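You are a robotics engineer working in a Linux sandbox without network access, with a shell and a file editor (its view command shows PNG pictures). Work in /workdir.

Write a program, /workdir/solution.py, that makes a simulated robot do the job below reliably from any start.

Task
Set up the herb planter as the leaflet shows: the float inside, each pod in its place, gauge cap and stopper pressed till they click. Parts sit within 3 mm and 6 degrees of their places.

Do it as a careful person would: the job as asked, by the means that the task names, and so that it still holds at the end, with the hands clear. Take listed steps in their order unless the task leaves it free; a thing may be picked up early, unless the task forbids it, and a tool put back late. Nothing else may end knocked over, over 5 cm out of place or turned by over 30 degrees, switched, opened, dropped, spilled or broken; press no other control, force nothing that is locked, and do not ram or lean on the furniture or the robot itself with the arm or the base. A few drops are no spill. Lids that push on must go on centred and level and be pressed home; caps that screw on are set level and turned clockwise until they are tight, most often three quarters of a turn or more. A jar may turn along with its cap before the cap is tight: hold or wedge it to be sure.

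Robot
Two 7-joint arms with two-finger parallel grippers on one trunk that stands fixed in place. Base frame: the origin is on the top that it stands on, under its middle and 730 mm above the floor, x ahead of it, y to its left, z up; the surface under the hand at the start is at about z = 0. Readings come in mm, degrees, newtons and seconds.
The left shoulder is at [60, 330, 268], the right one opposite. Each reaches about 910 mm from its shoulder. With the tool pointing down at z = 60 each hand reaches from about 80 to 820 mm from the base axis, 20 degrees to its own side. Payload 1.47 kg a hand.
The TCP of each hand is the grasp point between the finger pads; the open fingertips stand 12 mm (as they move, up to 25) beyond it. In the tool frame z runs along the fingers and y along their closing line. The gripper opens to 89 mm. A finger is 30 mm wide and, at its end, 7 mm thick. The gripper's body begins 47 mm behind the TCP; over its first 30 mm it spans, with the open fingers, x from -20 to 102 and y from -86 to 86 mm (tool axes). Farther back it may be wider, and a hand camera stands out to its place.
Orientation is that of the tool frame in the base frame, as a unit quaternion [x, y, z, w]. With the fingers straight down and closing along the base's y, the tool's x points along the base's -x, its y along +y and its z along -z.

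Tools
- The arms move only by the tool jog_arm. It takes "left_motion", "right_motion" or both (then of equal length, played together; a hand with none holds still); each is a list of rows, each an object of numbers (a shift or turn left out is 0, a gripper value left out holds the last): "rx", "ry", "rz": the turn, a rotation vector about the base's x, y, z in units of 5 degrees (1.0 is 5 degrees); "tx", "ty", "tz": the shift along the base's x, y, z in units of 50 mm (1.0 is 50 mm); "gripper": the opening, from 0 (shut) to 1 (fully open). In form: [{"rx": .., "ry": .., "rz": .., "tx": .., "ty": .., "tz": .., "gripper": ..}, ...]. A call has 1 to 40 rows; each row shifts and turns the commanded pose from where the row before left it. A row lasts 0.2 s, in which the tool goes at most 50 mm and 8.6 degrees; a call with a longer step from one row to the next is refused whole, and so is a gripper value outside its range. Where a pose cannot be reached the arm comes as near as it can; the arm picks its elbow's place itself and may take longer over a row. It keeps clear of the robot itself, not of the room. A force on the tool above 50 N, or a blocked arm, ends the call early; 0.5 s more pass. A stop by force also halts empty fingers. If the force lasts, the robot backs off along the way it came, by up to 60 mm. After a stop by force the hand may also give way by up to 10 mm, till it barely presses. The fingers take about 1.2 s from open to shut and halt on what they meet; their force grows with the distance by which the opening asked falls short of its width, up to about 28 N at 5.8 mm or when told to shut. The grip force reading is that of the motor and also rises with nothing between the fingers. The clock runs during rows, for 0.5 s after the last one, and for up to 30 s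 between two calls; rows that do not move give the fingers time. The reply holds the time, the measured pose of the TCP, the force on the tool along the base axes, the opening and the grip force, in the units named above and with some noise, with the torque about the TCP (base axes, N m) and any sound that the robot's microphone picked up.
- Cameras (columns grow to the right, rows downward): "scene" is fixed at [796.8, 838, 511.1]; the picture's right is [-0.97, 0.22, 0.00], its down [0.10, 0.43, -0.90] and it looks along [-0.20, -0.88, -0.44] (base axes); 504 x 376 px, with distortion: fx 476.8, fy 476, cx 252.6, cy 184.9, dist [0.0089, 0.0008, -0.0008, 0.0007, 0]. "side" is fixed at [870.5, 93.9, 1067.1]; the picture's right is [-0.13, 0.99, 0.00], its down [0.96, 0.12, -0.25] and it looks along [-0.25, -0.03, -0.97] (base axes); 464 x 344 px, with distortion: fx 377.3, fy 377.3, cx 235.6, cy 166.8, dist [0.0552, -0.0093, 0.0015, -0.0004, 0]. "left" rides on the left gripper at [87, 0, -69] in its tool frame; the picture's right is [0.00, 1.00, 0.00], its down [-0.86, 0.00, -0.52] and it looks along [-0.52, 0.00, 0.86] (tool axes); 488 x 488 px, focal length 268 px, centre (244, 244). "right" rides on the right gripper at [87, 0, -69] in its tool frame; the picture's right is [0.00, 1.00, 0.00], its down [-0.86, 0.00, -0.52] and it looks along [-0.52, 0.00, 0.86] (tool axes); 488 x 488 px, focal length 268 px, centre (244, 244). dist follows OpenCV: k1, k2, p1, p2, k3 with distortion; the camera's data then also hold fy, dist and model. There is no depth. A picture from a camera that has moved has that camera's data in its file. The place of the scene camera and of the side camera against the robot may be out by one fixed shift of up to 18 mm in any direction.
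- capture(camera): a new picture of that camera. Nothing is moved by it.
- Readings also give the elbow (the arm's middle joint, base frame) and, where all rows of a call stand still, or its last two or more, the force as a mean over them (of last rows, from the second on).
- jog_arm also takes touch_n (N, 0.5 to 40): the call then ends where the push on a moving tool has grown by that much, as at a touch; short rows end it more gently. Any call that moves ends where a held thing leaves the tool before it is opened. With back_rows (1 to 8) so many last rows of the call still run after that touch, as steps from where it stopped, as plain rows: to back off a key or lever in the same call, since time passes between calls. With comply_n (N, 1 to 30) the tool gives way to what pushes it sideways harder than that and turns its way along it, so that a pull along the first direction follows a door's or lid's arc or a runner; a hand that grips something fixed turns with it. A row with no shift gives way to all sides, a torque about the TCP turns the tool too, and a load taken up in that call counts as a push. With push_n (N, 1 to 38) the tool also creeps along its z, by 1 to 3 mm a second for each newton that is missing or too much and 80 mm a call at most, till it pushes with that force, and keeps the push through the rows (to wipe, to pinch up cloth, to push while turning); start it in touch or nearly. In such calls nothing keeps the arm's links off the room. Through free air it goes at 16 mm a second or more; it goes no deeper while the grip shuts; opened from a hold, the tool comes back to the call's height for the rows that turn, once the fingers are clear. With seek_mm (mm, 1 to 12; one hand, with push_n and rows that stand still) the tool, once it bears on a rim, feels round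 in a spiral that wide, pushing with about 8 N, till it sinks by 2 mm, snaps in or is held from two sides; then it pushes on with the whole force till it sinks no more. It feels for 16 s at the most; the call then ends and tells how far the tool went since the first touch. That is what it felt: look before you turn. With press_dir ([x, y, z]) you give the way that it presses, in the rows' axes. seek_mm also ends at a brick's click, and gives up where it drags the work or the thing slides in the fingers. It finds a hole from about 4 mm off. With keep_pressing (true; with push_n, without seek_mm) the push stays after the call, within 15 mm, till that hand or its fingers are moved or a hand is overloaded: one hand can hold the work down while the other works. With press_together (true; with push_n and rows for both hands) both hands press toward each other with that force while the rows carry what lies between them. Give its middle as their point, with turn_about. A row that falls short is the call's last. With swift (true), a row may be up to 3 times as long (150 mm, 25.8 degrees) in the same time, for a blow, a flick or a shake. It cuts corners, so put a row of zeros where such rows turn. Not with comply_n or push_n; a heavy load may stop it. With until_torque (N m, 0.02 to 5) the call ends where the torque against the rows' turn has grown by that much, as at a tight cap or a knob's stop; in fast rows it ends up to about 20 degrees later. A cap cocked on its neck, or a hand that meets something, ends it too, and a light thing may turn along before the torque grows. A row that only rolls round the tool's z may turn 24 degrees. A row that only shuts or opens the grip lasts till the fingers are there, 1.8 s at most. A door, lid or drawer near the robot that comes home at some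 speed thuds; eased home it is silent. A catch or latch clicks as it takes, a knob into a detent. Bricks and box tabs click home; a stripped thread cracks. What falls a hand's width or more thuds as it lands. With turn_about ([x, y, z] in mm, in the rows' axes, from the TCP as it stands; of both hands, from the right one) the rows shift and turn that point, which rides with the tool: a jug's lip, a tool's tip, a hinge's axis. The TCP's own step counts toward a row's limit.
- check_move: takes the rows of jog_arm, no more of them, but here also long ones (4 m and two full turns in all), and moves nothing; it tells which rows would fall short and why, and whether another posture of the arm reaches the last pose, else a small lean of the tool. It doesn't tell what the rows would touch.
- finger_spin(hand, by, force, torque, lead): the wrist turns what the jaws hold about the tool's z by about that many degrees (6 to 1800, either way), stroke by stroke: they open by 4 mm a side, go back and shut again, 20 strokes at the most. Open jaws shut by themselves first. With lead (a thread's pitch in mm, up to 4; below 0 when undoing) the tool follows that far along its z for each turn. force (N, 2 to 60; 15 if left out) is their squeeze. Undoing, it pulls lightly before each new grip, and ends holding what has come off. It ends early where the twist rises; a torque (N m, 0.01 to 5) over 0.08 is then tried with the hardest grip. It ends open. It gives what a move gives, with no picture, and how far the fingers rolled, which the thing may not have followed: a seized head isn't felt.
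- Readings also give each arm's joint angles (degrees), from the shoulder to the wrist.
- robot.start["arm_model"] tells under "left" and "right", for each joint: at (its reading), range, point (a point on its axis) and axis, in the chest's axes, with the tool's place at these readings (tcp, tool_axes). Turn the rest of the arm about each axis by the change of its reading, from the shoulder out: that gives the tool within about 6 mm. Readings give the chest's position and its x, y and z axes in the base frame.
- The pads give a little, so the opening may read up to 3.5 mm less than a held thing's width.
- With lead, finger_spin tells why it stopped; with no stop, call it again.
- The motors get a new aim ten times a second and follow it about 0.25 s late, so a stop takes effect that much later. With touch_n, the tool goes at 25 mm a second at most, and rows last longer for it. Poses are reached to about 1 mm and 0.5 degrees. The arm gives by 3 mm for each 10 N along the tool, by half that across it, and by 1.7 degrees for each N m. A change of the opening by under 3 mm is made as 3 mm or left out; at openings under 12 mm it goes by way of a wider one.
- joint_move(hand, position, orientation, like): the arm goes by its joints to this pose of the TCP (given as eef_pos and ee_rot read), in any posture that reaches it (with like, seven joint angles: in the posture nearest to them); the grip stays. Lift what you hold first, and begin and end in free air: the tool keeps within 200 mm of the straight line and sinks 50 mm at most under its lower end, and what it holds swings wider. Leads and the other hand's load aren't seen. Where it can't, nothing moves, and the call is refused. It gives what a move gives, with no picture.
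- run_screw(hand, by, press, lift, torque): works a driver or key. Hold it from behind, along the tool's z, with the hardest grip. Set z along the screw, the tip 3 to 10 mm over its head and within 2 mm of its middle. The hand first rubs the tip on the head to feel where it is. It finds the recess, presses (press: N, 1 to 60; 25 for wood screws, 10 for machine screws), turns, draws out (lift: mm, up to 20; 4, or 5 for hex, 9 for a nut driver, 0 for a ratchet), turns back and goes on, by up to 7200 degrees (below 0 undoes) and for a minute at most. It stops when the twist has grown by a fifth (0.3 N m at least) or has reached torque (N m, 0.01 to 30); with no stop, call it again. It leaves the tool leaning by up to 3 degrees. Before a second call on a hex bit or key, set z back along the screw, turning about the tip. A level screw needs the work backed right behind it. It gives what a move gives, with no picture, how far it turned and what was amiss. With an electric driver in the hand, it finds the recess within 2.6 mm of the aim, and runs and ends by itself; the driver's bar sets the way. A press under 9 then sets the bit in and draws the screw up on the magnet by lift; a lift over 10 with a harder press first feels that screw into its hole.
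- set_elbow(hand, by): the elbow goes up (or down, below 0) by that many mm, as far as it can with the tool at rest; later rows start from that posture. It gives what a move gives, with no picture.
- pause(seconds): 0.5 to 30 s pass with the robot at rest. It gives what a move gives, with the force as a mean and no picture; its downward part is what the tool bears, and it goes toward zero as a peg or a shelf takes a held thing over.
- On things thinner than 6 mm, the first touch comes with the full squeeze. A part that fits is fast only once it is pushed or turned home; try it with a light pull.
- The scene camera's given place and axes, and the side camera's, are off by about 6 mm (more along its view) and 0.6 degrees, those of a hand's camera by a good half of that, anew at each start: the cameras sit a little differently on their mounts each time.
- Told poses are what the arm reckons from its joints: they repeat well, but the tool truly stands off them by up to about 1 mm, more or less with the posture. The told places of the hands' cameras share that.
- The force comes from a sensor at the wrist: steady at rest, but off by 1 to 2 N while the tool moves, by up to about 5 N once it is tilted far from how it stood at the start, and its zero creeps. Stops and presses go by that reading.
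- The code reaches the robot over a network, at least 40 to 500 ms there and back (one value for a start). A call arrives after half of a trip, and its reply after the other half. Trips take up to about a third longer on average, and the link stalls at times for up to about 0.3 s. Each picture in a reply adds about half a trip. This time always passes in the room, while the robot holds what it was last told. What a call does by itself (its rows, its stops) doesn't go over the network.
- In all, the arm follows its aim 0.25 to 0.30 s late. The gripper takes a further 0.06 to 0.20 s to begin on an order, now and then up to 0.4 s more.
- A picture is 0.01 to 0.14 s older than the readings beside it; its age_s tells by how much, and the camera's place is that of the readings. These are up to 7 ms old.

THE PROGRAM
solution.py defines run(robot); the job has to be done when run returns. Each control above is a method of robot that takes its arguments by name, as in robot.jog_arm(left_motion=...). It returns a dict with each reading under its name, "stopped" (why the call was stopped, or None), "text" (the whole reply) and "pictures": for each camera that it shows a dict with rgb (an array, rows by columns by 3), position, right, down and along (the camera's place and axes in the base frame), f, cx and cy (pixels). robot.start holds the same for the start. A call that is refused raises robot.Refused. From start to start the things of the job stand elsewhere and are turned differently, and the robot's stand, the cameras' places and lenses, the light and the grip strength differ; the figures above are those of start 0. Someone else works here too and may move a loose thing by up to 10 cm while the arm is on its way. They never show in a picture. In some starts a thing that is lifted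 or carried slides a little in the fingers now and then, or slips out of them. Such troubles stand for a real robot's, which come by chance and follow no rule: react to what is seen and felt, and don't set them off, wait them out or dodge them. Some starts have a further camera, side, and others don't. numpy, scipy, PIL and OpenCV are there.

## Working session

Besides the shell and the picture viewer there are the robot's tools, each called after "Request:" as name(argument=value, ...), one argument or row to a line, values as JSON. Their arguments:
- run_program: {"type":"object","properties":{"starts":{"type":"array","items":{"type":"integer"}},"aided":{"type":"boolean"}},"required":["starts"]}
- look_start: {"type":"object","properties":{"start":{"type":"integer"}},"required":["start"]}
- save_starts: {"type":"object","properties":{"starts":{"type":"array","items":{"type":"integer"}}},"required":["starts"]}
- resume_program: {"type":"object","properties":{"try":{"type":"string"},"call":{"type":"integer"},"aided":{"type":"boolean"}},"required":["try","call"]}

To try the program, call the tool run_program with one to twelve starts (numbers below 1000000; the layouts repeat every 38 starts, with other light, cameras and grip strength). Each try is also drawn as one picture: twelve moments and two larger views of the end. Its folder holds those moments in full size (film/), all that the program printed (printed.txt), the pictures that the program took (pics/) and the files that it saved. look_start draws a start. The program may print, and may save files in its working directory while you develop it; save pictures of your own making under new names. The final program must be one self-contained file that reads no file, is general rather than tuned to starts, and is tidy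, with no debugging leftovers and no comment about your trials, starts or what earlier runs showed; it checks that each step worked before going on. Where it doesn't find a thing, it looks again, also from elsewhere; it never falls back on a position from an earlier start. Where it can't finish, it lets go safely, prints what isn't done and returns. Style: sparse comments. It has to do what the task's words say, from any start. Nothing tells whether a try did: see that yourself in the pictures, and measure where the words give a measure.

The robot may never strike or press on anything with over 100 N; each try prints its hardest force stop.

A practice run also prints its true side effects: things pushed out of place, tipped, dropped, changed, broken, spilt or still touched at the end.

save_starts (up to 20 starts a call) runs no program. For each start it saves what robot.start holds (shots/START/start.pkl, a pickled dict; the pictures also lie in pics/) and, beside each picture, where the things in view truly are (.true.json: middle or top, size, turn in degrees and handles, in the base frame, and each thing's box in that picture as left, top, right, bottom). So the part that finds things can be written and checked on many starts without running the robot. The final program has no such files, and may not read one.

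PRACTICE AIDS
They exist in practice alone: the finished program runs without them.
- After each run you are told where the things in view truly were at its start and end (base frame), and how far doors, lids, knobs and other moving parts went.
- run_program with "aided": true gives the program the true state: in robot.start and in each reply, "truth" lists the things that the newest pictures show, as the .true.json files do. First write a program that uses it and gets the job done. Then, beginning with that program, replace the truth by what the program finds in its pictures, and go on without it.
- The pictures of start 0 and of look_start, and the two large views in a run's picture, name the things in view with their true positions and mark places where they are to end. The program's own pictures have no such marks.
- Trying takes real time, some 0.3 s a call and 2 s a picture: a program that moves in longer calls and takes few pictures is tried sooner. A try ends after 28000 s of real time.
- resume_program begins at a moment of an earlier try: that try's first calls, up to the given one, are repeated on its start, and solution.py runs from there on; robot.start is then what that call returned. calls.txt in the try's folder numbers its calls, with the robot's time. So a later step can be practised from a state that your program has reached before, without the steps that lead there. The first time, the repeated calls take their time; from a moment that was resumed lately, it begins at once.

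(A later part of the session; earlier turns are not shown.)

View /workdir/tmp/a.png

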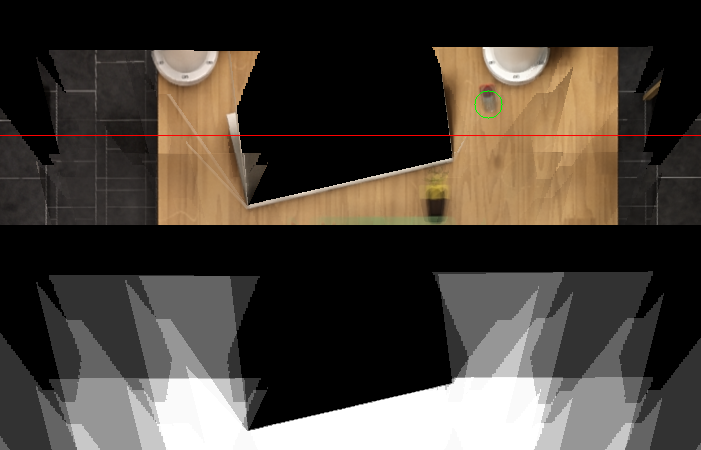

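```bash
cd /workdir && md5sum solution.py && wc -l src/*.py && diff -r src tmp/src_v7 && echo same && cat src/d_scene.py
```

```text
7a53c444a232be2fdadfd5af3c8d6242  solution.py
  310 src/a_shapes.py
  297 src/b_vision.py
  179 src/c_arms.py
  315 src/d_scene.py
  274 src/e_plan.py
  373 src/f_job.py
 1748 total
same


# ---------------------------------------------------------------- finding things

CELL = 3
AREA = grid(np.arange(220, 821, CELL), np.arange(-600, 601, CELL), [0])[:, :, 0]


def balance(camera, pictures):
    """Takes a camera's colour cast from the mat, which fills much of its pictures."""
    chroma = np.vstack([p.chroma[:280:4, ::4][p.light[:280:4, ::4] > 4] for p in pictures]) - MAT_CHROMA
    for spread in np.geomspace(0.05, 0.02, 20):
        weight = np.exp(-0.5 * ((chroma - camera.cast) ** 2).sum(1) / spread ** 2) + 1e-12
        camera.cast = weight @ chroma / weight.sum()


def find_slab(shape, colour, pictures, foot, cut, top, others=(), backdrop=None):
    """Finds a flat thing by its colour at height top and its section at height cut, either way round."""
    X = AREA[::2, ::2] + EZ * (foot + top)
    like = colour_at(pictures, colour, X, others)[0].astype('f4')
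    if backdrop:
        like -= colour_at(pictures, backdrop, X, others)[0]
    side = np.arange(-(shape.size // 6) - 4, shape.size // 6 + 5) * 2 * CELL
    best = (-1,)
    for yaw in range(0, 360, 5):
        distance = shape.distance(flat(0, 0, 0, yaw).local(grid(side, side, [cut])[:, :, 0]))
        inside, around = distance < 0, (distance > 3) & (distance < 22)
        score = cv2.filter2D(like, -1, inside / inside.sum() - around / around.sum(), borderType=cv2.BORDER_CONSTANT)
        best = max(best, (score.max(), *X.reshape(-1, 3)[score.argmax(), :2], yaw))
    _, x, y, yaw = best
    return [fit(Thing(shape, flat(x, y, foot, yaw + flip)), pictures, FLAT, others, reaches=(12, 7, 4, 2))
            for flip in (0, 180)]


def find_leaflet(pictures):
    page = Pose((0, 0, 2), turn(EX * 62))
    probes = (('white', 1, grid(np.linspace(-200, 200, 9), [6], [0])),
              ('white', 1, grid([-200, -180], [30, 60, 90], [0])),
              ('green', 1, grid([16, 42, 89, 136, 185], [21, 72], [0])),
              ('white', -1, grid(np.linspace(-200, 200, 7), [-16], [0])),
              ('white', -1, grid([-222, 222], [20, 60, 100], [0])))
    places = grid(np.arange(230, 450, 7), np.arange(-300, 301, 10), [0]).reshape(-1, 1, 3)
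    best = (-9,)
    for yaw in range(55, 126, 5):
        pose = flat(0, 0, 0, yaw) @ page
        score = sum(sign * colour_at(pictures, colour, places + pose.apply(X.reshape(-1, 3)))[0].mean(1)
                    for colour, sign, X in probes)
        best = max(best, (score.max(), *places[score.argmax(), 0], yaw))
    return fit(Thing(LEAFLET, flat(*best[1:]) @ page), pictures, FLAT, reaches=(12, 7, 4, 2))


def read_leaflet(leaflet, pictures):
    """The pods in the order, from the gauge's end, of the leaflet's view from above."""
    ring = disc(10, 1.5)
    ring = ring[np.linalg.norm(ring, axis=1) > 6]
    match = np.zeros((3, 3))
    for picture, (k, x) in itertools.product(pictures, enumerate((65, 112.5, 160))):
        X = leaflet.pose.apply(ring + (x, 46, 0))
        chroma = sample(picture.chroma.astype('f4'), picture.project(X[picture.shows(X)])) - picture.camera.cast
        hues = np.array([HUES[pod.mark[0]][0] for pod in PODS])
        match[k] += ramp(np.linalg.norm(chroma, axis=1), 0.1, 0.3) @ ramp(
            abs(wrap(heading(chroma)[:, None] - hues)), 30, 10)
    order = max(itertools.permutations(range(3)), key=lambda order: match[range(3), order].sum())
    return [PODS[k] for k in order] if match[range(3), order].min() > 5 else None


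def find_table(pictures, mat, leaflet):
    """Which cells of the area lie on the table and not under the leaflet."""
    warm = sum(colour_at(pictures, colour, AREA)[0] for colour in ('mat', 'wood'))
    on_mat = mat.distance(AREA + EZ) < 0
    labels = cv2.connectedComponents(((cv2.blur(warm, (9, 9)) > 0.5) | on_mat).astype('u1'))[1]
    cells = np.argwhere(labels == labels[on_mat][0])[:, ::-1].astype('i4')
    table = cv2.fillConvexPoly(np.zeros(warm.shape, 'u1'), cv2.convexHull(cells), 1) > 0
    page = leaflet.pose.local(AREA)
    return table & ((abs(page[..., 0]) > 212) | (page[..., 1] < -3))


def blobs(image, radius):
    """The cells at which an image has patches of about this radius, the roundest and clearest first."""
    smooth = cv2.GaussianBlur(image, (0, 0), 0.7 * radius)
    xx, xy, yy = (cv2.Sobel(smooth, -1, k, 2 - k, scale=radius ** 2 / 4) for k in (2, 1, 0))
    height = -(xx + yy) / 2
    peaks = np.argwhere((height == cv2.dilate(height, np.ones((9, 9), 'u1'))) & (height > 0.03))
    return sorted(map(tuple, peaks), key=(0.7 * np.hypot((xx - yy) / 2, xy) - height).__getitem__)


def best_views(thing, pictures, others, count, share=0.0):
    """The pictures that show most of a thing, and largest."""
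    X = thing.cloud[::7]

    def worth(picture):
        seen = picture.shows(X, others).mean()
        return (seen > share) * seen ** 2 / np.linalg.norm(picture.pose.p - thing.middle)

    ranked = sorted(((worth(picture), k) for k, picture in enumerate(pictures)), reverse=True)[:count]
    return [pictures[k] for value, k in ranked if value > 0.4 * ranked[0][0]]


def resting(part, place, ground, tilt, yaw):
    """The part at rest with its mark over a place and its top tipped toward yaw."""
    R = turn(EZ * yaw) @ turn(EY * tilt)
    p = place - R[:, 2] * (part.mark[1] if part.mark else 0)
    return Thing(part, Pose((p[0], p[1], ground - (part.cloud @ R[2]).min()), R))


def headings(tilt):
    return range(0, 360, 20) if 0 < tilt < 180 else [0]


def rest_tilt(thing):
    return min(thing.shape.tilts, key=lambda tilt: abs(tilt - thing.tilt))


class Scene:
    """What is known of the things on the table."""

    def __init__(self):
        self.mat = self.rack = self.leaflet = self.tank = self.table = None
        self.steps, self.loose, self.fitted, self.tried = assembly(PODS), [], {}, []

    @property
    def things(self):
        return [t for t in (self.rack, self.leaflet, self.tank, *self.fitted.values(), *self.loose) if t]

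    @property
    def planter(self):
        return self.fitted.get(DECK_STEP, self.tank)

    def around(self, thing):
        return [t for t in self.things if t is not thing]

    def seat(self, k):
        step = self.steps[k]
        return Thing(step.part, self.tank.pose @ Pose((*step.at, step.height)))

    def missing(self, part):
        return sum(step.part is part for step in self.steps) - sum(t.shape is part for t in self.things)

    def ground(self, X, others):
        """The height of the surface on which something at these places would rest."""
        z = np.zeros(X.shape[:-1])
        for thing in (self.mat, *others):
            if thing and thing.shape in TOPS:
                top = thing.pose.p[2] + TOPS[thing.shape]
                z = np.maximum(z, top * (thing.distance(X * (1, 1, 0) + EZ * (top - 1)) < 0))
        return z

    def air_under(self, thing, others):
        X = thing.cloud
        return (X[:, 2] - self.ground(X + unit(thing.middle - X) * 3, others)).min()

    def tipped(self, thing, toward, tilt, others):
        """The thing tipped toward a heading and let down onto the ground."""
        axis = turn(EZ * toward) @ turn(EY * tilt) @ EZ
        thing = thing.at(thing.pose.turned(swing(thing.pose.axis, axis), thing.middle))
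        return thing.at(thing.pose.shifted(-EZ * self.air_under(thing, others)))

    def prop(self, thing, pictures, others):
        """Fits a part at any tilt, borne by the ground or by another thing."""
        free = fit(thing, pictures, (4, 4, 3, 8, 8, 8), others, reaches=(8, 6, 4, 2))
        air = self.air_under(free, others)
        if air > 2 and min(a.distance(b.cloud).min() for t in others for a, b in ((t, free), (free, t))) < 3:
            return free
        return fit(free.at(free.pose.shifted(-EZ * air)), pictures, (3, 3, 0.1, 3, 3, 3), others)

    def settle(self, thing, pictures, others):
        """Fits a part as resting squarely, and also as propped on something; the first is preferred."""
        square = thing
        for reaches in ((5, 3), (3, 2)):
            square = self.tipped(square, heading(square.pose.axis), rest_tilt(thing), others)
            square = fit(square, pictures, FLAT, others, reaches=reaches)
        X, starts = square.cloud, [thing]
        ground = self.ground(X, others)
        if ground.min() == ground.max() and square.quality > SURE:
            return square
        if ground.min() < ground.max() and rest_tilt(thing) == 0:
            starts.append(self.tipped(square, heading((ground.mean() - ground) @ (X - square.middle)), 14, others))
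        return max([square, *[self.prop(start, pictures, others) for start in starts]],
                   key=lambda t: t.quality + 0.04 * (t is square))

    def reconsider(self, thing, pictures):
        """Tries the other ways in which a part could rest in its place; only close pictures tell them apart."""
        others, found = self.around(thing), []
        for tilt in thing.shape.tilts:
            rough = [slide(self.tipped(thing, yaw, tilt, others), pictures, disc(14, 1.5), others)
                     for yaw in headings(tilt)]
            found += [self.settle(guess, pictures, others) for guess in sorted(rough, key=lambda t: -t.quality)[:3]]
        best = max(found, key=lambda t: t.quality)
        if best.quality > thing.quality + 0.08:
            thing.pose, thing.quality = best.pose, best.quality

    def guesses(self, part, pictures, count, others):
        """Resting poses of the part at the places where its colour stands out, and in seats that it could be in."""
        colour, _, radius = part.mark
        ground = self.ground(AREA, others)
        for tilt in part.tilts:
            X = AREA + EZ * (ground + resting(part, EZ * 0, 0, tilt, 0).pose.apply(EZ * part.mark[1])[2])[..., None]
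            like = colour_at(pictures, colour, X, [self.leaflet])[0] * self.table
            cells = [cell for cell in blobs(like, radius / CELL)
                     if all(other.distance(X[cell]) > radius * 0.6 or other.shape in TOPS for other in others)]
            for cell in cells[:count]:
                yield [resting(part, X[cell], ground[cell], tilt, yaw) for yaw in headings(tilt)]
        for k, step in enumerate(self.steps):
            if DECK_STEP in self.fitted and k not in self.fitted and step.part.hold == part.hold:
                yield [Thing(part, self.seat(k).pose)]

    def doubt(self, thing):
        """How often a part has been sought in vain at this place."""
        return sum(np.linalg.norm(thing.middle - place) < 25 for place in self.tried)

    def search(self, part, pictures):
        """Looks for the missing parts of this kind."""
        def worth(thing):
            witnesses = len(best_views(thing, pictures, others, 3, share=0.65))
            return thing.quality + 0.05 * (witnesses - self.doubt(thing)) - 0.08 * thing.tilt / 180

        others, found = self.things, []
        for guesses in self.guesses(part, pictures, self.missing(part) + 4, others):
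            views = best_views(guesses[0], pictures, others, 4)
            shifts = disc(10 if part.clear and len(guesses) > 1 else 22, 1.5)
            rough = [slide(guess, views[:3], shifts, others) for guess in guesses]
            for guess in sorted(rough, key=lambda t: -t.quality)[:2]:
                if guess.quality > 0.3 * FAIR:
                    found.append(self.settle(guess, views, others))
        for thing in sorted(found, key=worth, reverse=True):
            apart = all(t.distance(thing.cloud).min() > -5 and np.linalg.norm(t.middle - thing.middle) > 15
                        for t in self.loose + [t for t in self.fitted.values() if t.shape is part])
            if self.missing(part) and thing.quality > FAIR and apart:
                self.loose.append(thing)

    def find_mat(self, pictures):
        def wood(mat):
            X = mat.pose.apply(grid(np.linspace(-85, 85, 12), [-20, 20], [RACK_TOP]) + (*RACK_AT, 0))
            return colour_at(pictures, 'wood', X)[0].mean()

        self.mat = max(find_slab(MAT, 'mat', pictures, 0, 4, MAT_TOP, backdrop='wood'), key=wood)
        self.rack = Thing(RACK, self.mat.pose)

    def find_tank(self, pictures):
        def ring(tank):
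            return slide(Thing(RING, tank.pose), pictures, disc(4, 1), [tank], creases=True).quality

        return max(find_slab(TANK, 'white', pictures, MAT_TOP, 2, TANK_TOP, [self.leaflet]), key=ring)

    def find_deck(self, pictures, heights, askew=False):
        decks = [deck for z in heights
                 for deck in find_slab(DECK, 'green', pictures, z, DECK_TOP - 1, DECK_TOP, [self.leaflet])]
        if askew:
            decks += [fit(deck, pictures, (20, 20, 20, 12, 12, 6), [self.leaflet], reaches=(20, 16, 12, 8, 5, 3, 2))
                      for deck in decks]
        return max(decks, key=lambda deck: deck.quality)

    def move_planter(self, found):
        """Takes a fit of the planter as its place, and tells whether it was good enough for that."""
        if found.quality > FIRM:
            self.tank.pose = flat(*found.pose.p[:2], MAT_TOP, heading(found.pose.R[:, 0]))
            for k, thing in self.fitted.items():
                thing.pose = self.seat(k).pose
        return found.quality > FIRM

    def check_planter(self, pictures, *loads):
        """Tells whether the pictures show the planter in or near its place, and takes that from them if they can."""
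        others = [*self.around(self.planter), *loads]
        near = fit(self.planter, pictures, FLAT, others)
        if self.move_planter(near):
            return True
        far = fit(self.planter, pictures, FLAT, others, reaches=(16, 12, 7, 4, 2))
        if abs(far.cloud - self.planter.cloud).max() > 6 and self.move_planter(far):
            return True
        still = fit(self.planter, pictures, np.array(FLAT) / 50, others)
        return still.quality > max(FAIR / 2, 0.7 * near.quality)

    def sits(self, thing, k):
        """Whether a part is in the seat of step k; a round part's turn doesn't count."""
        seat, pose = self.seat(k), thing.pose
        if thing.shape is not DECK:
            pose = Pose(pose.p, swing(EZ, pose.axis) @ seat.pose.R)
        off = thing.at(pose).cloud - seat.cloud
        return np.linalg.norm(off.mean(0)) < 3.5 and abs(off[:, 2]).max() < 3.2 and abs(off).max() < 6

    def on_planter(self, thing):
        return (abs(self.tank.pose.local(thing.cloud)[:, :2]) < self.tank.shape.high[:2]).all(1).any()

    def refresh(self, pictures):
        """Refits the loose parts that are well in view, seeks those that have left, and tells if all are found."""
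        count, gone = len(self.loose), []
        for thing in list(self.loose):
            others = self.around(thing)
            near = [p for p in pictures if np.linalg.norm(p.pose.p - thing.middle) < 420]
            views = best_views(thing, near, others, 3, share=0.65)
            if views:
                found = self.settle(thing, views, others)
                thing.pose, thing.quality = found.pose, found.quality
                if found.quality < (FIRM if thing.shape is DECK else FAIR):
                    self.loose.remove(thing)
                    gone.append(thing.shape)
        for part in gone:
            if part is not DECK:
                self.search(part, pictures)
        return len(self.loose) >= count

    def take_stock(self, pictures):
        """Brings everything up to date from pictures of the whole table."""
        deck_height = self.seat(DECK_STEP).pose.p[2]
        self.loose = [thing for thing in self.loose if self.doubt(thing) < 3]
        self.refresh(pictures)
        if self.missing(DECK):
            deck = self.find_deck(pictures, (MAT_TOP, 35, deck_height, 85), askew=True)
            self.loose += [deck] if deck.quality > FAIR else []
        if not self.check_planter(pictures):
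            self.move_planter(self.find_tank(pictures) if self.planter is self.tank
                              else self.find_deck(pictures, [deck_height]))
        for part in (STOPPER, *PODS, FLOAT, POT, CAP, DOME):
            if self.missing(part):
                self.search(part, pictures)
```

```bash
cd /workdir && cat src/e_plan.py
```

```text
# ---------------------------------------------------------------- planning

LENS, SIGHT = np.array([87, 0, -69]), np.array([-0.36, 0, 0.93])
CORNERS = np.array(list(itertools.product((0, 1), repeat=3)))
CARRYING, EMPTY = 15, 35
TIGHT, ROOMY = 2.5, 7

# The tool's pose on a thing, the thing in the tool's frame, and the direction from which the hand comes.
Grip = namedtuple('Grip', 'pose load width opening way cost')
Transfer = namedtuple('Transfer', 'arm grip goal place route final')


def nearest(arms, point):
    return min(arms, key=lambda arm: np.linalg.norm(arm.shoulder - point))


def hand_corners(pose, width):
    boxes = gripper_boxes(width)
    return pose.apply(np.where(CORNERS[:, None], boxes[:, 1], boxes[:, 0]).reshape(-1, 3))


def holds(thing):
    """Grips from above for setting a part in; the deck is held by a web between two wells."""
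    tip, width, most = thing.shape.hold
    centres, yaws = ((-17, 53), (90, 270)) if thing.shape is DECK else ([0], range(0, 360, 15))
    for x, yaw, lean in itertools.product(centres, yaws, np.linspace(0, most, 2 + most // 12)):
        R = attitude(yaw, lean)
        tool = Pose((x, 0, tip + 15 * np.sin(np.radians(lean))) - R[:, 2] * fingertip(width), R)
        for margin in (20, 10):
            yield Grip(thing.pose @ tool, thing.at(tool.inverse), width, width + margin, thing.pose.axis,
                       abs(x) / 8 + lean / 40 + (20 - margin) / 8)


def pinches(thing):
    """Grips across a lying or upturned part, at leans that leave room to turn it over."""
    height, width = thing.shape.pinch
    sides = [(heading(thing.pose.axis), roll) for roll in (0, -8, 8)]
    for yaw, roll in sides if thing.tilt < 150 else [(yaw, 0) for yaw in range(0, 360, 30)]:
        frame = turn(EZ * yaw) @ turn(EX * roll)
        rolled = Pose(thing.pose.p, turn(thing.pose.axis * roll) @ turn(EZ * yaw) @ turn(EY * thing.tilt))
        leans = (0, 15) if roll else (-20, 0, 20, 31, 38, 45, 52, 59)
        for side, lean, x, depth in itertools.product((0, 180), leans, (-8, -4, 0, 4, 8), (5, 7.5, 10, 16)):
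            R = frame @ attitude(side, lean)
            tool = Pose(rolled.apply(EZ * height) - R @ (x, 0, fingertip(width) - depth), R)
            for margin in (18, 10):
                yield Grip(tool, thing.at(tool.inverse @ rolled), width, width + margin, frame[:, 2],
                           abs(x) / 25 + (16 - depth) / 16 + abs(roll) / 16 + (18 - margin) / 8)


def grabs(thing):
    """Grips for taking a part aside as it is: across it anywhere, or end to end."""
    X, lying, toward = thing.cloud, 35 < thing.tilt < 150, heading(thing.pose.axis)
    unspun = Pose(thing.pose.p, turn(EZ * toward) @ turn(EY * thing.tilt))
    for yaw, lean, roll, x in itertools.product(range(0, 360, 90 if lying else 20), (0, 15, 30, -15),
                                                (0, -12, 12) if lying else [0], (0, -9, 9, -18, 18)):
        R = turn(EZ * (toward + yaw)) @ turn(EX * roll) @ attitude(0, lean)
        tips = thing.middle - R[:, 0] * x
        height = max(X[:, 2].min() + 3 + abs(lean) / 4 + abs(roll) / 3, X[:, 2].max() - 45)
        tips = tips + R[:, 2] * (height - tips[2]) / R[2, 2]
        between = Pose(tips, R).local(X)
        between = between[(abs(between[:, 0]) < 13) & (between[:, 2] < -3) & (between[:, 2] > -40), 1]
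        if len(between) and 5 < np.ptp(between) < 68 and (abs(x) < 10 or lying and yaw % 180 == 0):
            width = round(np.ptp(between))
            tool = Pose(tips - R @ (0, -(between.min() + between.max()) / 2, fingertip(width)), R)
            for margin in (18, 10):
                yield Grip(tool, thing.at(tool.inverse @ unspun), width, width + margin, -R[:, 2],
                           1 + abs(x) / 15 + abs(roll) / 16 + (18 - margin) / 8)


def poised(grip):
    """The pose from which the fingers come down on a thing."""
    top = (grip.pose.apply(grip.load.cloud) @ grip.way).max()
    return grip.pose.shifted(grip.way * (top + 10 - (hand_corners(grip.pose, grip.opening) @ grip.way).min()))


def shortfall(grip, goal):
    """How far above a goal the load must be let go, so that the hand stays higher than the load's foot."""
    pose = goal.pose @ grip.load.pose.inverse
    if angle(pose.axis, -EZ) > 62:
        return np.inf
    return max(0, goal.cloud[:, 2].min() + 2 - hand_corners(pose, grip.width)[:, 2].min())


class Planner:
    """Chooses grips, views and routes that keep the arm clear of everything but the thing that it handles."""

    def __init__(self, scene, handled=None, whim=0.0):
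        self.scene, self.others, self.whim = scene, scene.around(handled), whim
        self.clouds = [thing.cloud for thing in self.others]
        self.relief = scene.ground(AREA, self.others).astype('f4')
        self.top = max([90] + [t.cloud[:, 2].max() for t in scene.things if t is not scene.leaflet])

    def headroom(self, pose, width):
        X = hand_corners(pose, width)
        return (X[:, 2] - sample(self.relief, (X - AREA[0, 0])[:, 1::-1] / CELL, cv2.INTER_NEAREST)).min()

    def gaps(self, pose, width, clouds):
        boxes = gripper_boxes(width).copy()
        boxes[:2, 1, 2] -= 2
        gaps = []
        for cloud in clouds:
            X = pose.local(cloud)
            X = X[(abs(X - (22, 0, -88)) < (100, 104, 130)).all(1)][:, None]
            outside = np.maximum(np.maximum(boxes[:, 0] - X, X - boxes[:, 1]), 0)
            gaps.append(np.sqrt((outside ** 2).sum(2).min(initial=400)))
        return np.array(gaps)

    def rate(self, arm, poses, widths, least=TIGHT):
        """The cost of each pose for a hand with these (shut, open) widths; infinite where it can't be taken."""
        postures, sound = arm.postures(poses)
        costs = np.full(len(poses), np.inf)
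        for k in np.flatnonzero(sound):
            pose, (shut, opening) = poses[k], widths[k]
            lean, twist = angle(pose.axis, -EZ), arm.twist(pose)
            if abs(twist) < 168 and self.headroom(pose, shut) > 1.5:
                gaps = self.gaps(pose, opening, self.clouds)
                if gaps.min(initial=20) > least:
                    costs[k] = (3 * (ramp(gaps, 16, 0) ** 2).sum() + (twist / 200) ** 2 + (lean / 60) ** 2
                                + ramp(postures[k, 3], 1.3, 0.7) + ramp(arm.mirror * pose.p[1], -50, 350))
        return costs + self.whim * np.random.random(len(poses))

    def above(self, pose, width, load=None):
        """The pose raised till the hand, and its load, would pass over everything but the leaflet."""
        lowest = hand_corners(pose, width)[:, 2].min()
        if load:
            lowest = min(lowest, pose.apply(load.cloud)[:, 2].min() + EMPTY - CARRYING)
        return pose.shifted(EZ * max(0, self.top + EMPTY - lowest))

    def margin(self, arm, postures, width, load=None):
        """How near the links come to anything, and the hand and its load to the leaflet."""
        poses, balls = arm.chain.links(postures)
        margins = [balls[:, 2].min() - MAT_TOP - 58] + [thing.distance(balls).min() - 58 for thing in self.others]
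        if self.scene.leaflet:
            page = [self.scene.leaflet.cloud]
            margins += [self.gaps(pose, width, page)[0] for pose in poses]
            margins += [self.scene.leaflet.distance(pose.apply(load.cloud)).min() for pose in poses if load]
        return min(margins)

    def roomiest(self, routes):
        """Of (margin, route) pairs, the first with ample room, or else the one with most."""
        best = TIGHT, None
        for margin, route in routes:
            if margin > 15:
                return route
            best = max(best, (margin, route), key=lambda pair: pair[0])
        return best[1]

    def carry(self, arm, q, start, end, grip):
        """Stops that lead a load up, across and to above the end; None where the arm can't do that."""
        z = max(self.above(pose, grip.width, grip.load).p[2] for pose in (start, end))
        a, b = (Pose((*pose.p[:2], z), pose.R) for pose in (start, end))
        middle = np.maximum((a.p + b.p) / 2, (520, -999, 0))

        def routes():
            for via in ([], [Pose(b.p, a.R)], [Pose(a.p, b.R)], [Pose(middle, a.R), Pose(middle, b.R)],
                        [Pose((520, a.p[1], z), a.R)], [Pose((520, b.p[1], z), b.R)]):
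                postures = arm.track(q, [start, a, *via, b, end])
                if postures is not None:
                    yield self.margin(arm, postures, grip.width, grip.load), [a, *via, b]

        return self.roomiest(routes())

    def hops(self, arm, end):
        """Poses for the joints to pass on the empty hand's way to a pose in free air."""
        def routes():
            for via in ([], *[[Pose((520, y, 300), attitude(heading(np.array([520, y, 0]) - arm.shoulder)))]
                              for y in (arm.pose.p[1], end.p[1], -200 * arm.mirror)]):
                q, sound = arm.postures([*via, end])
                q = np.vstack([np.linspace(a, b, 16) for a, b in zip([arm.joints, *q], q)])
                lowest = min(hand_corners(pose, OPEN)[:, 2].min() for pose in arm.chain.links(q)[0])
                if sound.all():
                    yield min(self.margin(arm, q, OPEN), lowest - self.top), [*via, end]

        return self.roomiest(routes())

    def come_down(self, arm, stops, width):
        """The posture at the last stop, if the empty hand can come down through them."""
        stops = [self.above(stops[0], width), *stops]
        q, sound = arm.postures(stops[:1])
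        postures = arm.track(q[0], stops) if sound[0] else None
        return postures[-1] if postures is not None and self.margin(arm, postures, width) > TIGHT else None

    def places(self, arm, grip, goals, least=TIGHT):
        """(cost, goal, tool pose) for setting a load on the goals, cheapest first."""
        if not goals:
            return []
        lift = shortfall(grip, goals[0])
        poses = [(goal.pose @ grip.load.pose.inverse).shifted(EZ * lift) for goal in goals]
        costs = self.rate(arm, poses, [(grip.width, grip.width + 14)] * len(poses), least)
        costs += [np.linalg.norm(turn_of(pose.R @ grip.pose.R.T)) / 600 + np.linalg.norm(pose.p - grip.pose.p) / 1500
                  for pose in poses]
        return [(costs[k], goals[k], poses[k]) for k in np.argsort(costs) if costs[k] < np.inf]

    def transfers(self, arms, grips, goals, final, least=TIGHT):
        """Yields ways of bringing a thing to one of the goals, roughly the best first."""
        grips = [grip for grip in grips if goals and self.headroom(grip.pose, grip.width) > 1.5
                 and shortfall(grip, goals[0]) < (1 if final else 11)]
        if not grips:
            return
        costs = np.array([self.rate(arm, [g.pose for g in grips], [(g.width, g.opening) for g in grips], least)
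                          for arm in arms]) + [g.cost + shortfall(g, goals[0]) / 3 for g in grips]
        picks = [divmod(k, len(grips)) for k in np.argsort(costs, axis=None) if costs.flat[k] < np.inf]
        for batch in range(0, min(len(picks), 48), 8):
            options = [(costs[a, g] + cost, arms[a], grips[g], goal, place) for a, g in picks[batch:batch + 8]
                       for cost, goal, place in self.places(arms[a], grips[g], goals, least)[:3]]
            for _, arm, grip, goal, place in sorted(options, key=lambda option: option[0]):
                q = self.come_down(arm, [poised(grip), grip.pose], grip.opening) if goal in goals else None
                route = q is not None and self.carry(arm, q, grip.pose, place, grip)
                if route:
                    yield Transfer(arm, grip, goal, place, route, final)

    def spots(self, arms, part, tilt):
        """The part at rest on roomy spots in easy reach; if lying, with its foot away from the arm."""
        square = np.ones((21, 21), 'u1')
        level = cv2.dilate(self.relief, square) == cv2.erode(self.relief, square)
        inland = cv2.erode(self.scene.table.astype('u1'), square, iterations=2) > 0
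        X = (AREA + EZ * self.relief[..., None])[::5, ::5][(level & inland & (self.relief < MAT_TOP + 1))[::5, ::5]]
        room, goals = np.min([thing.distance(X + EZ * 12) for thing in self.others], 0) - part.size, []
        for arm, _ in itertools.product(arms, range(5)):
            reach = np.linalg.norm((X - arm.shoulder)[:, :2], axis=1)
            worth = np.minimum(room, 60) - abs(reach - 530) / 6 + 3 * X[:, 2]
            worth[(room < 8) | (reach > 650)] = -np.inf
            if worth.max() > -np.inf:
                place = X[worth.argmax()]
                goals += [resting(part, place, place[2], tilt, heading(arm.shoulder - place) + yaw)
                          for yaw in (range(-60, 61, 30) if tilt % 180 else range(0, 360, 30))]
                room[np.linalg.norm(X - place, axis=1) < 90] = 0
        return goals

    def plan(self, arms, thing, seat, detours=2, gaps=(ROOMY, TIGHT)):
        """The next move of a thing: into its seat, or else to where it is nearer to that."""
        turns = [0] if thing.shape is DECK else range(0, 360, 20)
        seats = [seat.at(seat.pose @ flat(0, 0, 0, yaw)) for yaw in turns]
        tilts, upright, upturned = thing.shape.tilts, thing.tilt < 35, thing.tilt > 150
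        direct = next(self.transfers(arms, list(holds(thing)), seats, True), None) if upright else None
        if direct or not detours or not (upright or thing.shape.pinch):
            return direct
        grips = list(holds(thing) if upright else pinches(thing))
        next_tilts = tilts[:1] if upright else tilts[1:2] if upturned else tilts[:detours]
        for least, tilt in itertools.product(gaps, next_tilts):
            goals = self.spots(arms, thing.shape, tilt)
            for transfer in self.transfers(arms, grips, goals, False, least):
                if upturned or self.plan(arms, transfer.goal, seat, 1 if tilt else 0, [least + 2]):
                    return transfer
                goals.remove(transfer.goal)
        return None

    def clearing(self, arms, thing):
        """A hemmed-in thing, or else a loose neighbour of it, with a move that takes it aside."""
        near = [t for t in self.scene.loose if t.shape is not DECK and t.distance(thing.middle) < 90]
        for other in sorted(near, key=lambda t: (t is not thing) * (1 + t.distance(thing.middle))):
            planner = Planner(self.scene, other, self.whim)
            goals = [goal for goal in planner.spots(arms, other.shape, rest_tilt(other))
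                     if np.linalg.norm(goal.middle - thing.middle) > 100]
            grips = [*(holds(other) if other.tilt < 35 else pinches(other)), *grabs(other)]
            for transfer in planner.transfers(arms, grips, goals, False):
                return other, transfer
        return None, None

    def viewpoint(self, arm, target, twist, lean, distance):
        """A pose in free air that shows a point, as near as can be to the wished twist and lean."""
        poses = []
        for t, a in sorted(itertools.product(range(-140, 141, 20), (-10, 0, 10, 20, 30)),
                           key=lambda ta: abs(ta[0] - twist) + 2 * abs(ta[1] - lean)):
            R = attitude(heading(target - arm.shoulder) + t * arm.mirror, a)
            pose = Pose(target - R @ (SIGHT * distance + LENS), R)
            rise = self.above(pose, OPEN).p[2] - pose.p[2]
            poses.append(pose.shifted(R @ SIGHT * rise / (R @ SIGHT)[2]))
        for pose, q, sound in zip(poses, *arm.postures(poses)):
            if sound and self.margin(arm, q[None], OPEN) > 15:
                return pose
        return None
```

```bash
cd /workdir && cat src/f_job.py
```

```text
# ---------------------------------------------------------------- the job

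PATIENCE = 20
CLOSE_VIEWS = ((-70, -10, 170), (70, -10, 170))
CALIBRATION_VIEWS = ((0, (-80, 10, 300)), (-110, (-40, 10, 150)), (0, (20, 10, 290)), (110, (70, 10, 150)),
                     (0, (140, 10, 250)))
SEARCH = [(0, 0)] + [(reach, bearing) for reach in (1.2, 2.4) for bearing in (0, 180, 60, 240, 120, 300)]


class Job:
    def __init__(self, robot):
        readings = dict(robot.start)
        self.arms = [Arm(robot, readings, side) for side in ('left', 'right')]
        self.scene, self.whim, self.surveys = Scene(), 0.0, 0
        self.holding, self.sketch, self.clicked, self.presses = None, None, set(), Counter()
        self.oriented = self.upset = self.finished = False

    @property
    def undone(self):
        return [k for k in range(len(self.scene.steps)) if k not in self.scene.fitted]

    def planner(self, handled=None):
        return Planner(self.scene, handled, self.whim)

    def travel(self, arm, pose, width=None):
        """Brings an empty hand to a pose from above, with the other arm out of the way."""
        for other in self.arms:
            if other is not arm and pose is not arm.rest and np.linalg.norm(other.pose.p - other.rest.p) > 20:
                self.travel(other, other.rest)
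        planner = self.planner()
        self.rise(arm, planner)
        if width is not None:
            arm.grip(width)
        over = planner.above(pose, arm.width)
        for hop in planner.hops(arm, over) or [arm.rest, over]:
            arm.repose(hop)
        if over.p[2] > pose.p[2] + 1:
            arm.move(pose)

    def rise(self, arm, planner):
        over = planner.above(arm.pose, arm.width)
        if over.p[2] > arm.pose.p[2] + 3:
            arm.move(over, within=25)

    def view(self, arm, point, wishes):
        pictures = []
        for twist, lean, distance in wishes:
            twist += 60 * self.whim * np.random.uniform(-1, 1)
            pose = self.planner().viewpoint(arm, point, twist, lean, distance)
            if pose:
                self.travel(arm, pose, OPEN)
                pictures.append(arm.look())
        return pictures

    def survey(self):
        """Pictures of the whole table, from other places each time."""
        dx, dy = 40 * np.sin(2.1 * self.surveys), 50 * np.sin(1.3 * self.surveys)
        self.surveys += 1
        pictures = []
        for arm in self.arms:
            for x, y in ((380, 440), (380, 260), (380, 80), (590, 80), (590, 260), (590, 440)):
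                self.travel(arm, Pose((x + dx, (dy - y) * arm.mirror, 270), attitude(0, 15)), OPEN)
                pictures.append(arm.look())
        return pictures

    def get_bearings(self):
        """Finds the mat, leaflet, tank and deck, calibrates both cameras on them, and then finds the small parts."""
        scene = self.scene = Scene()
        for arm in self.arms:
            arm.camera = Camera()
            arm.move(Pose((*arm.pose.p[:2], 340), arm.pose.R), within=50)
            arm.repose(Pose((*arm.rest.p[:2], 340), arm.rest.R))
        pictures = self.survey()
        own = {arm: [p for p in pictures if p.camera is arm.camera] for arm in self.arms}
        for arm in self.arms:
            balance(arm.camera, own[arm])
        scene.find_mat(pictures)
        scene.leaflet = find_leaflet(pictures)
        deck = scene.find_deck(pictures, [MAT_TOP])
        scene.tank, scene.loose = scene.find_tank(pictures), [deck]
        if min(thing.quality for thing in (scene.mat, scene.leaflet, scene.tank, deck)) < FAIR / 2:
            raise Setback('the mat, leaflet, tank and deck were not all found')
        for arm in self.arms[::-1]:
            for u, wish in CALIBRATION_VIEWS:
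                own[arm] += self.view(arm, scene.tank.pose.apply((u, 0, 50)), [wish])
            if calibrate(arm.camera, own[arm], [scene.tank, deck], scene.things) < FIRM:
                raise Setback('the tank did not stay in its place')
        pictures = sum(own.values(), [])
        scene.mat, scene.leaflet = fit(scene.mat, pictures, FLAT), fit(scene.leaflet, pictures, FLAT)
        scene.rack, scene.table = Thing(RACK, scene.mat.pose), find_table(pictures, scene.mat, scene.leaflet)
        pods = read_leaflet(scene.leaflet, pictures)
        if not pods:
            raise Setback('the leaflet could not be read')
        scene.steps = assembly(pods)
        scene.take_stock(pictures)
        self.oriented, self.upset = True, any(scene.missing(step.part) for step in scene.steps)

    def pick_out(self, part):
        """A loose part of this kind; one that has come to lie on the planter goes first."""
        found = [thing for thing in self.scene.loose if thing.shape is part]
        if not found:
            raise Setback(f'the {part.name} is not to be seen')
        return max(found, key=lambda t: 2 * self.scene.on_planter(t) + t.quality + self.whim * np.random.random())

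    def take(self, thing, transfer, pictures):
        """Grips a thing as planned, after a last look, and lifts it clear."""
        arm, grip = transfer.arm, transfer.grip
        self.travel(arm, poised(grip), grip.opening)
        last, others = arm.look(), self.scene.around(thing)
        found = self.scene.settle(thing, [*pictures, last], others)
        if fit(found, [last], np.array(FLAT) / 20, others).quality < 0.5 * found.quality:
            raise Setback(f'the {thing.shape.name} has moved')
        change = found.pose @ thing.pose.inverse
        if thing.shape is not DECK:
            change = Pose().turned(swing(thing.pose.axis, found.pose.axis), thing.middle)
            change = change.shifted(found.middle - thing.middle)
        pose = change @ grip.pose
        arm.move(change @ poised(grip), pace=0.3)
        if arm.feel(pose, 7, pace=0.1) and np.linalg.norm(arm.pose.p - pose.p) > 3:
            raise Setback(f'the fingers met something beside the {thing.shape.name}')
        load = arm.pose.inverse @ pose @ grip.load.pose
        load.p[1] = grip.load.pose.p[1]
        arm.grip(0)
        if not -4 < arm.width - grip.width < 4:
            arm.grip(grip.opening)
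            raise Setback(f'the fingers missed the {thing.shape.name}')
        self.scene.loose.remove(thing)
        self.holding = arm, grip._replace(pose=arm.pose, load=thing.at(load), width=arm.width)
        self.sketch = Sketch(thing.at(arm.pose @ load), arm.look())
        arm.move(arm.pose.shifted(grip.way * 15), pace=0.15)

    def check_load(self):
        """Looks at how the load sits in the fingers, and returns the picture."""
        arm, grip = self.holding
        if arm.width < grip.width - 4:
            raise Setback(f'the {grip.load.shape.name} has slipped')
        picture = arm.look()
        found = follow(Thing(self.sketch, arm.pose @ grip.load.pose), picture)
        load = arm.pose.inverse @ found.pose
        load.p[1] = grip.load.pose.p[1]
        self.holding = arm, grip._replace(load=Thing(grip.load.shape, load, found.quality))
        return picture

    def aim(self, goal, near):
        """The tool pose that puts the load on a goal; a round part's turn is taken from the pose near."""
        load = self.holding[1].load
        if load.shape is DECK:
            return goal.pose @ load.pose.inverse
        R = swing(near.R @ load.pose.axis, goal.pose.axis) @ near.R
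        return Pose(goal.pose.p - R @ load.pose.p, R)

    def carry(self, transfer):
        arm, grip = self.holding
        arm.move(*self.planner().carry(arm, arm.joints, arm.pose, transfer.place, grip) or transfer.route, pace=0.7)

    def let_go(self):
        arm, grip = self.holding
        arm.grip(grip.width + (19 if grip.load.shape is DECK else 15))
        self.holding = None
        arm.move(arm.pose.shifted(EZ * 25), pace=0.2, within=25)

    def set_down(self, transfer):
        arm = transfer.arm
        self.carry(transfer)
        self.check_load()
        place = self.aim(transfer.goal, transfer.place)
        place = place.shifted(EZ * max(0, 1 - self.planner().headroom(place, arm.width)))
        arm.move(place.shifted(EZ * 20), pace=0.6)
        arm.feel(place.shifted(-EZ * 5), 4, pace=0.04)
        self.let_go()
        self.scene.loose.append(transfer.goal)

    def line_up(self, k, place):
        """Brings the load to just over its seat, correcting by sight at two heights."""
        scene, step, arm = self.scene, self.scene.steps[k], self.holding[0]
        pictures, loads = [], []
        for height in (step.entry + 12, step.entry + 5):
            pictures.append(self.check_load())
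            grip = self.holding[1]
            loads.append(grip.load.at(arm.pose @ grip.load.pose))
            if not scene.check_planter(pictures, *loads):
                raise Setback('the planter is not where it was')
            place = self.aim(scene.seat(k), place)
            if self.planner().gaps(place, grip.width, [t.cloud for t in scene.things]).min() < 1:
                raise Setback(f'the fingers have no room to set the {step.part.name} in')
            arm.move(Pose((*place.p[:2], arm.pose.p[2]), place.R), place.shifted(EZ * height), pace=0.4)
        return place

    def feel_in(self, step, place):
        """Lowers the load till it bears; while that is on a rim, it tries again a little to one side."""
        arm = self.holding[0]
        for reach, bearing in SEARCH:
            goal = place.shifted(turn(EZ * (heading(place.R[:, 0]) + bearing)) @ EX * reach)
            if reach:
                arm.move(arm.pose.shifted(EZ * 2), Pose((*goal.p[:2], arm.pose.p[2] + 2), goal.R), pace=0.1)
            arm.feel(goal.shifted(-EZ * 6), 4, pace=0.04)
            if arm.pose.p[2] < place.p[2] + step.caught or arm.clicked:
                return True
        return False

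    def set_in(self, k, transfer):
        step, arm, place = self.scene.steps[k], transfer.arm, transfer.place
        self.carry(transfer)
        arm.clicked = False
        for _ in range(2):
            place = self.line_up(k, place)
            if self.feel_in(step, place):
                self.clicked |= {k} if arm.clicked else set()
                return self.let_go()
            arm.move(place.shifted(EZ * (step.entry + 30)), pace=0.3)
        raise Setback(f'the {step.part.name} does not go in')

    def confirm(self, k):
        """Looks whether a part sits in its seat, and notes it as fitted or loose."""
        scene = self.scene
        arm = nearest(self.arms, scene.seat(k).middle)
        if k == DECK_STEP:
            pictures = [p for u in (-70, 70) for p in self.view(arm, scene.seat(k).pose.apply((u, 0, 0)), CLOSE_VIEWS)]
        else:
            pictures = self.view(arm, scene.seat(k).middle, CLOSE_VIEWS)
            if not scene.check_planter(pictures, scene.seat(k)):
                raise Setback('the planter is not where it was')
        seat = scene.seat(k)
        square = fit(seat, pictures, FLAT, scene.things)
        found = max(square, fit(square, pictures, (3, 3, 3, 4, 4, 1), scene.things, reaches=(8, 6, 4, 2)),
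                    key=lambda t: t.quality + 0.04 * (t is square))
        if found.quality < FAIR:
            raise Setback(f'the {seat.shape.name} is not in its seat')
        if not scene.sits(found, k):
            scene.loose.append(found)
            return False
        scene.fitted[k] = seat
        if k == DECK_STEP:
            scene.move_planter(square)
        return True

    def press(self, k):
        """Presses a part with the shut fingertips, ever harder, till it clicks."""
        thing = self.scene.fitted[k]
        top, planner = thing.pose.apply(EZ * thing.shape.high[2]), self.planner(thing)
        poses = [Pose(top + EZ * fingertip(0), attitude(yaw)) for yaw in range(0, 360, 15)]
        costs = {arm: planner.rate(arm, poses, [(0, 0)] * len(poses)) for arm in self.arms}
        arm = min(costs, key=lambda arm: costs[arm].min())
        if costs[arm].min() == np.inf:
            raise Setback(f'the {thing.shape.name} can not be reached')
        pose = poses[costs[arm].argmin()]
        self.travel(arm, pose.shifted(EZ * 30), 0)
        if not self.scene.check_planter([arm.look()]):
            raise Setback('the planter is not where it was')
        pose = Pose(thing.pose.apply(EZ * (thing.shape.high[2] + fingertip(0))), pose.R)
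        arm.move(pose.shifted(EZ * 10), pace=0.4)
        arm.clicked = False
        if not arm.feel(pose.shifted(-EZ * 4), 3, pace=0.04):
            raise Setback(f'the {thing.shape.name} was not felt')
        for force in (14, 22, 30, 38, 38):
            if not arm.clicked:
                arm.push(force)
        if not arm.clicked:
            arm.feel(arm.pose.shifted(-EZ * 6), 7, pace=0.01)
        self.clicked |= {k} if arm.clicked else set()
        arm.move(pose.shifted(EZ * 25), pace=0.3, within=25)

    def advance(self, k):
        """Makes one move toward getting a part into its seat."""
        scene, part = self.scene, self.scene.steps[k].part
        thing = self.pick_out(part)
        scene.tried.append(thing.middle)
        pictures = self.view(nearest(self.arms, thing.middle), thing.middle, CLOSE_VIEWS)
        if scene.on_planter(thing):
            scene.check_planter(pictures)
        if not scene.refresh(pictures):
            raise Setback('a part has left its place')
        if thing not in scene.loose:
            return
        if thing.quality < SURE:
            scene.reconsider(thing, pictures)
        if scene.sits(thing, k):
            scene.loose.remove(thing)
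        else:
            transfer = self.planner(thing).plan(self.arms, thing, scene.seat(k))
            if not transfer:
                thing, transfer = self.planner().clearing(self.arms, thing)
            if not transfer:
                raise Setback(f'there is no way to take the {part.name}')
            self.clicked.discard(k)
            self.take(thing, transfer, pictures)
            if not transfer.final:
                return self.set_down(transfer)
            self.set_in(k, transfer)
        self.confirm(k)

    def inspect(self):
        """Looks once more at the parts on top of the finished planter."""
        for k, step in enumerate(self.scene.steps):
            if step.part in (CAP, STOPPER, DOME):
                del self.scene.fitted[k]
                if not self.confirm(k):
                    return
        self.finished = True

    def empty_hand(self):
        """Puts down whatever is held: on a free spot if there is a way, else where it is."""
        arm, grip = self.holding
        arm.call('pause', seconds=1.2)
        if arm.width > 3:
            planner = self.planner()
            goals = planner.spots(self.arms, grip.load.shape, rest_tilt(grip.load.at(grip.pose @ grip.load.pose)))
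            for _, goal, place in planner.places(arm, grip, goals)[:6]:
                route = arm.width > grip.width - 4 and planner.carry(arm, arm.joints, arm.pose, place, grip)
                if route:
                    return self.set_down(Transfer(arm, grip, goal, place, route, False))
            arm.feel(arm.pose.shifted(-EZ * 170), 5, pace=0.1)
        self.let_go()

    def recover(self):
        if self.holding:
            self.empty_hand()
        self.scene.take_stock(self.survey())
        self.upset = False

    def unpressed(self):
        return [k for k in self.scene.fitted if self.scene.steps[k].part in (CAP, STOPPER) and k not in self.clicked]

    def act(self):
        """Does the next thing that is due."""
        due = [k for k in self.unpressed() if self.presses[k] < 3]
        if not self.oriented:
            self.get_bearings()
        elif self.upset:
            self.recover()
        elif due:
            self.presses[due[0]] += 1
            self.press(due[0])
        elif self.undone:
            self.advance(self.undone[0])
        else:
            self.inspect()

    def work(self):
        """Goes on as long as parts keep getting fitted; after setbacks it varies its views and grips."""
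        most, stalls = 0, 0
        while not self.finished and stalls < PATIENCE:
            stalls += 1
            try:
                self.act()
            except Setback as setback:
                print('Trying again:', setback)
                self.upset, self.whim = True, min(1.0, self.whim + 0.25)
            if len(self.scene.fitted) > most:
                most, stalls, self.whim, self.scene.tried = len(self.scene.fitted), 0, 0.0, []

    def withdraw(self):
        for _ in range(3):
            with contextlib.suppress(Setback):
                if self.holding:
                    self.empty_hand()
                for arm in sorted(self.arms, key=lambda arm: arm.pose.p[2]):
                    self.travel(arm, arm.rest, OPEN)
                return


def run(robot):
    job = Job(robot)
    try:
        job.work()
    finally:
        job.withdraw()
    steps = job.scene.steps
    faults = [f'{steps[k].part.name} not in place' for k in job.undone]
    faults += [f'{steps[k].part.name} not heard to click' for k in job.unpressed()]
    print('Not done: ' + ', '.join(faults) if faults else 'The planter is set up.')
```

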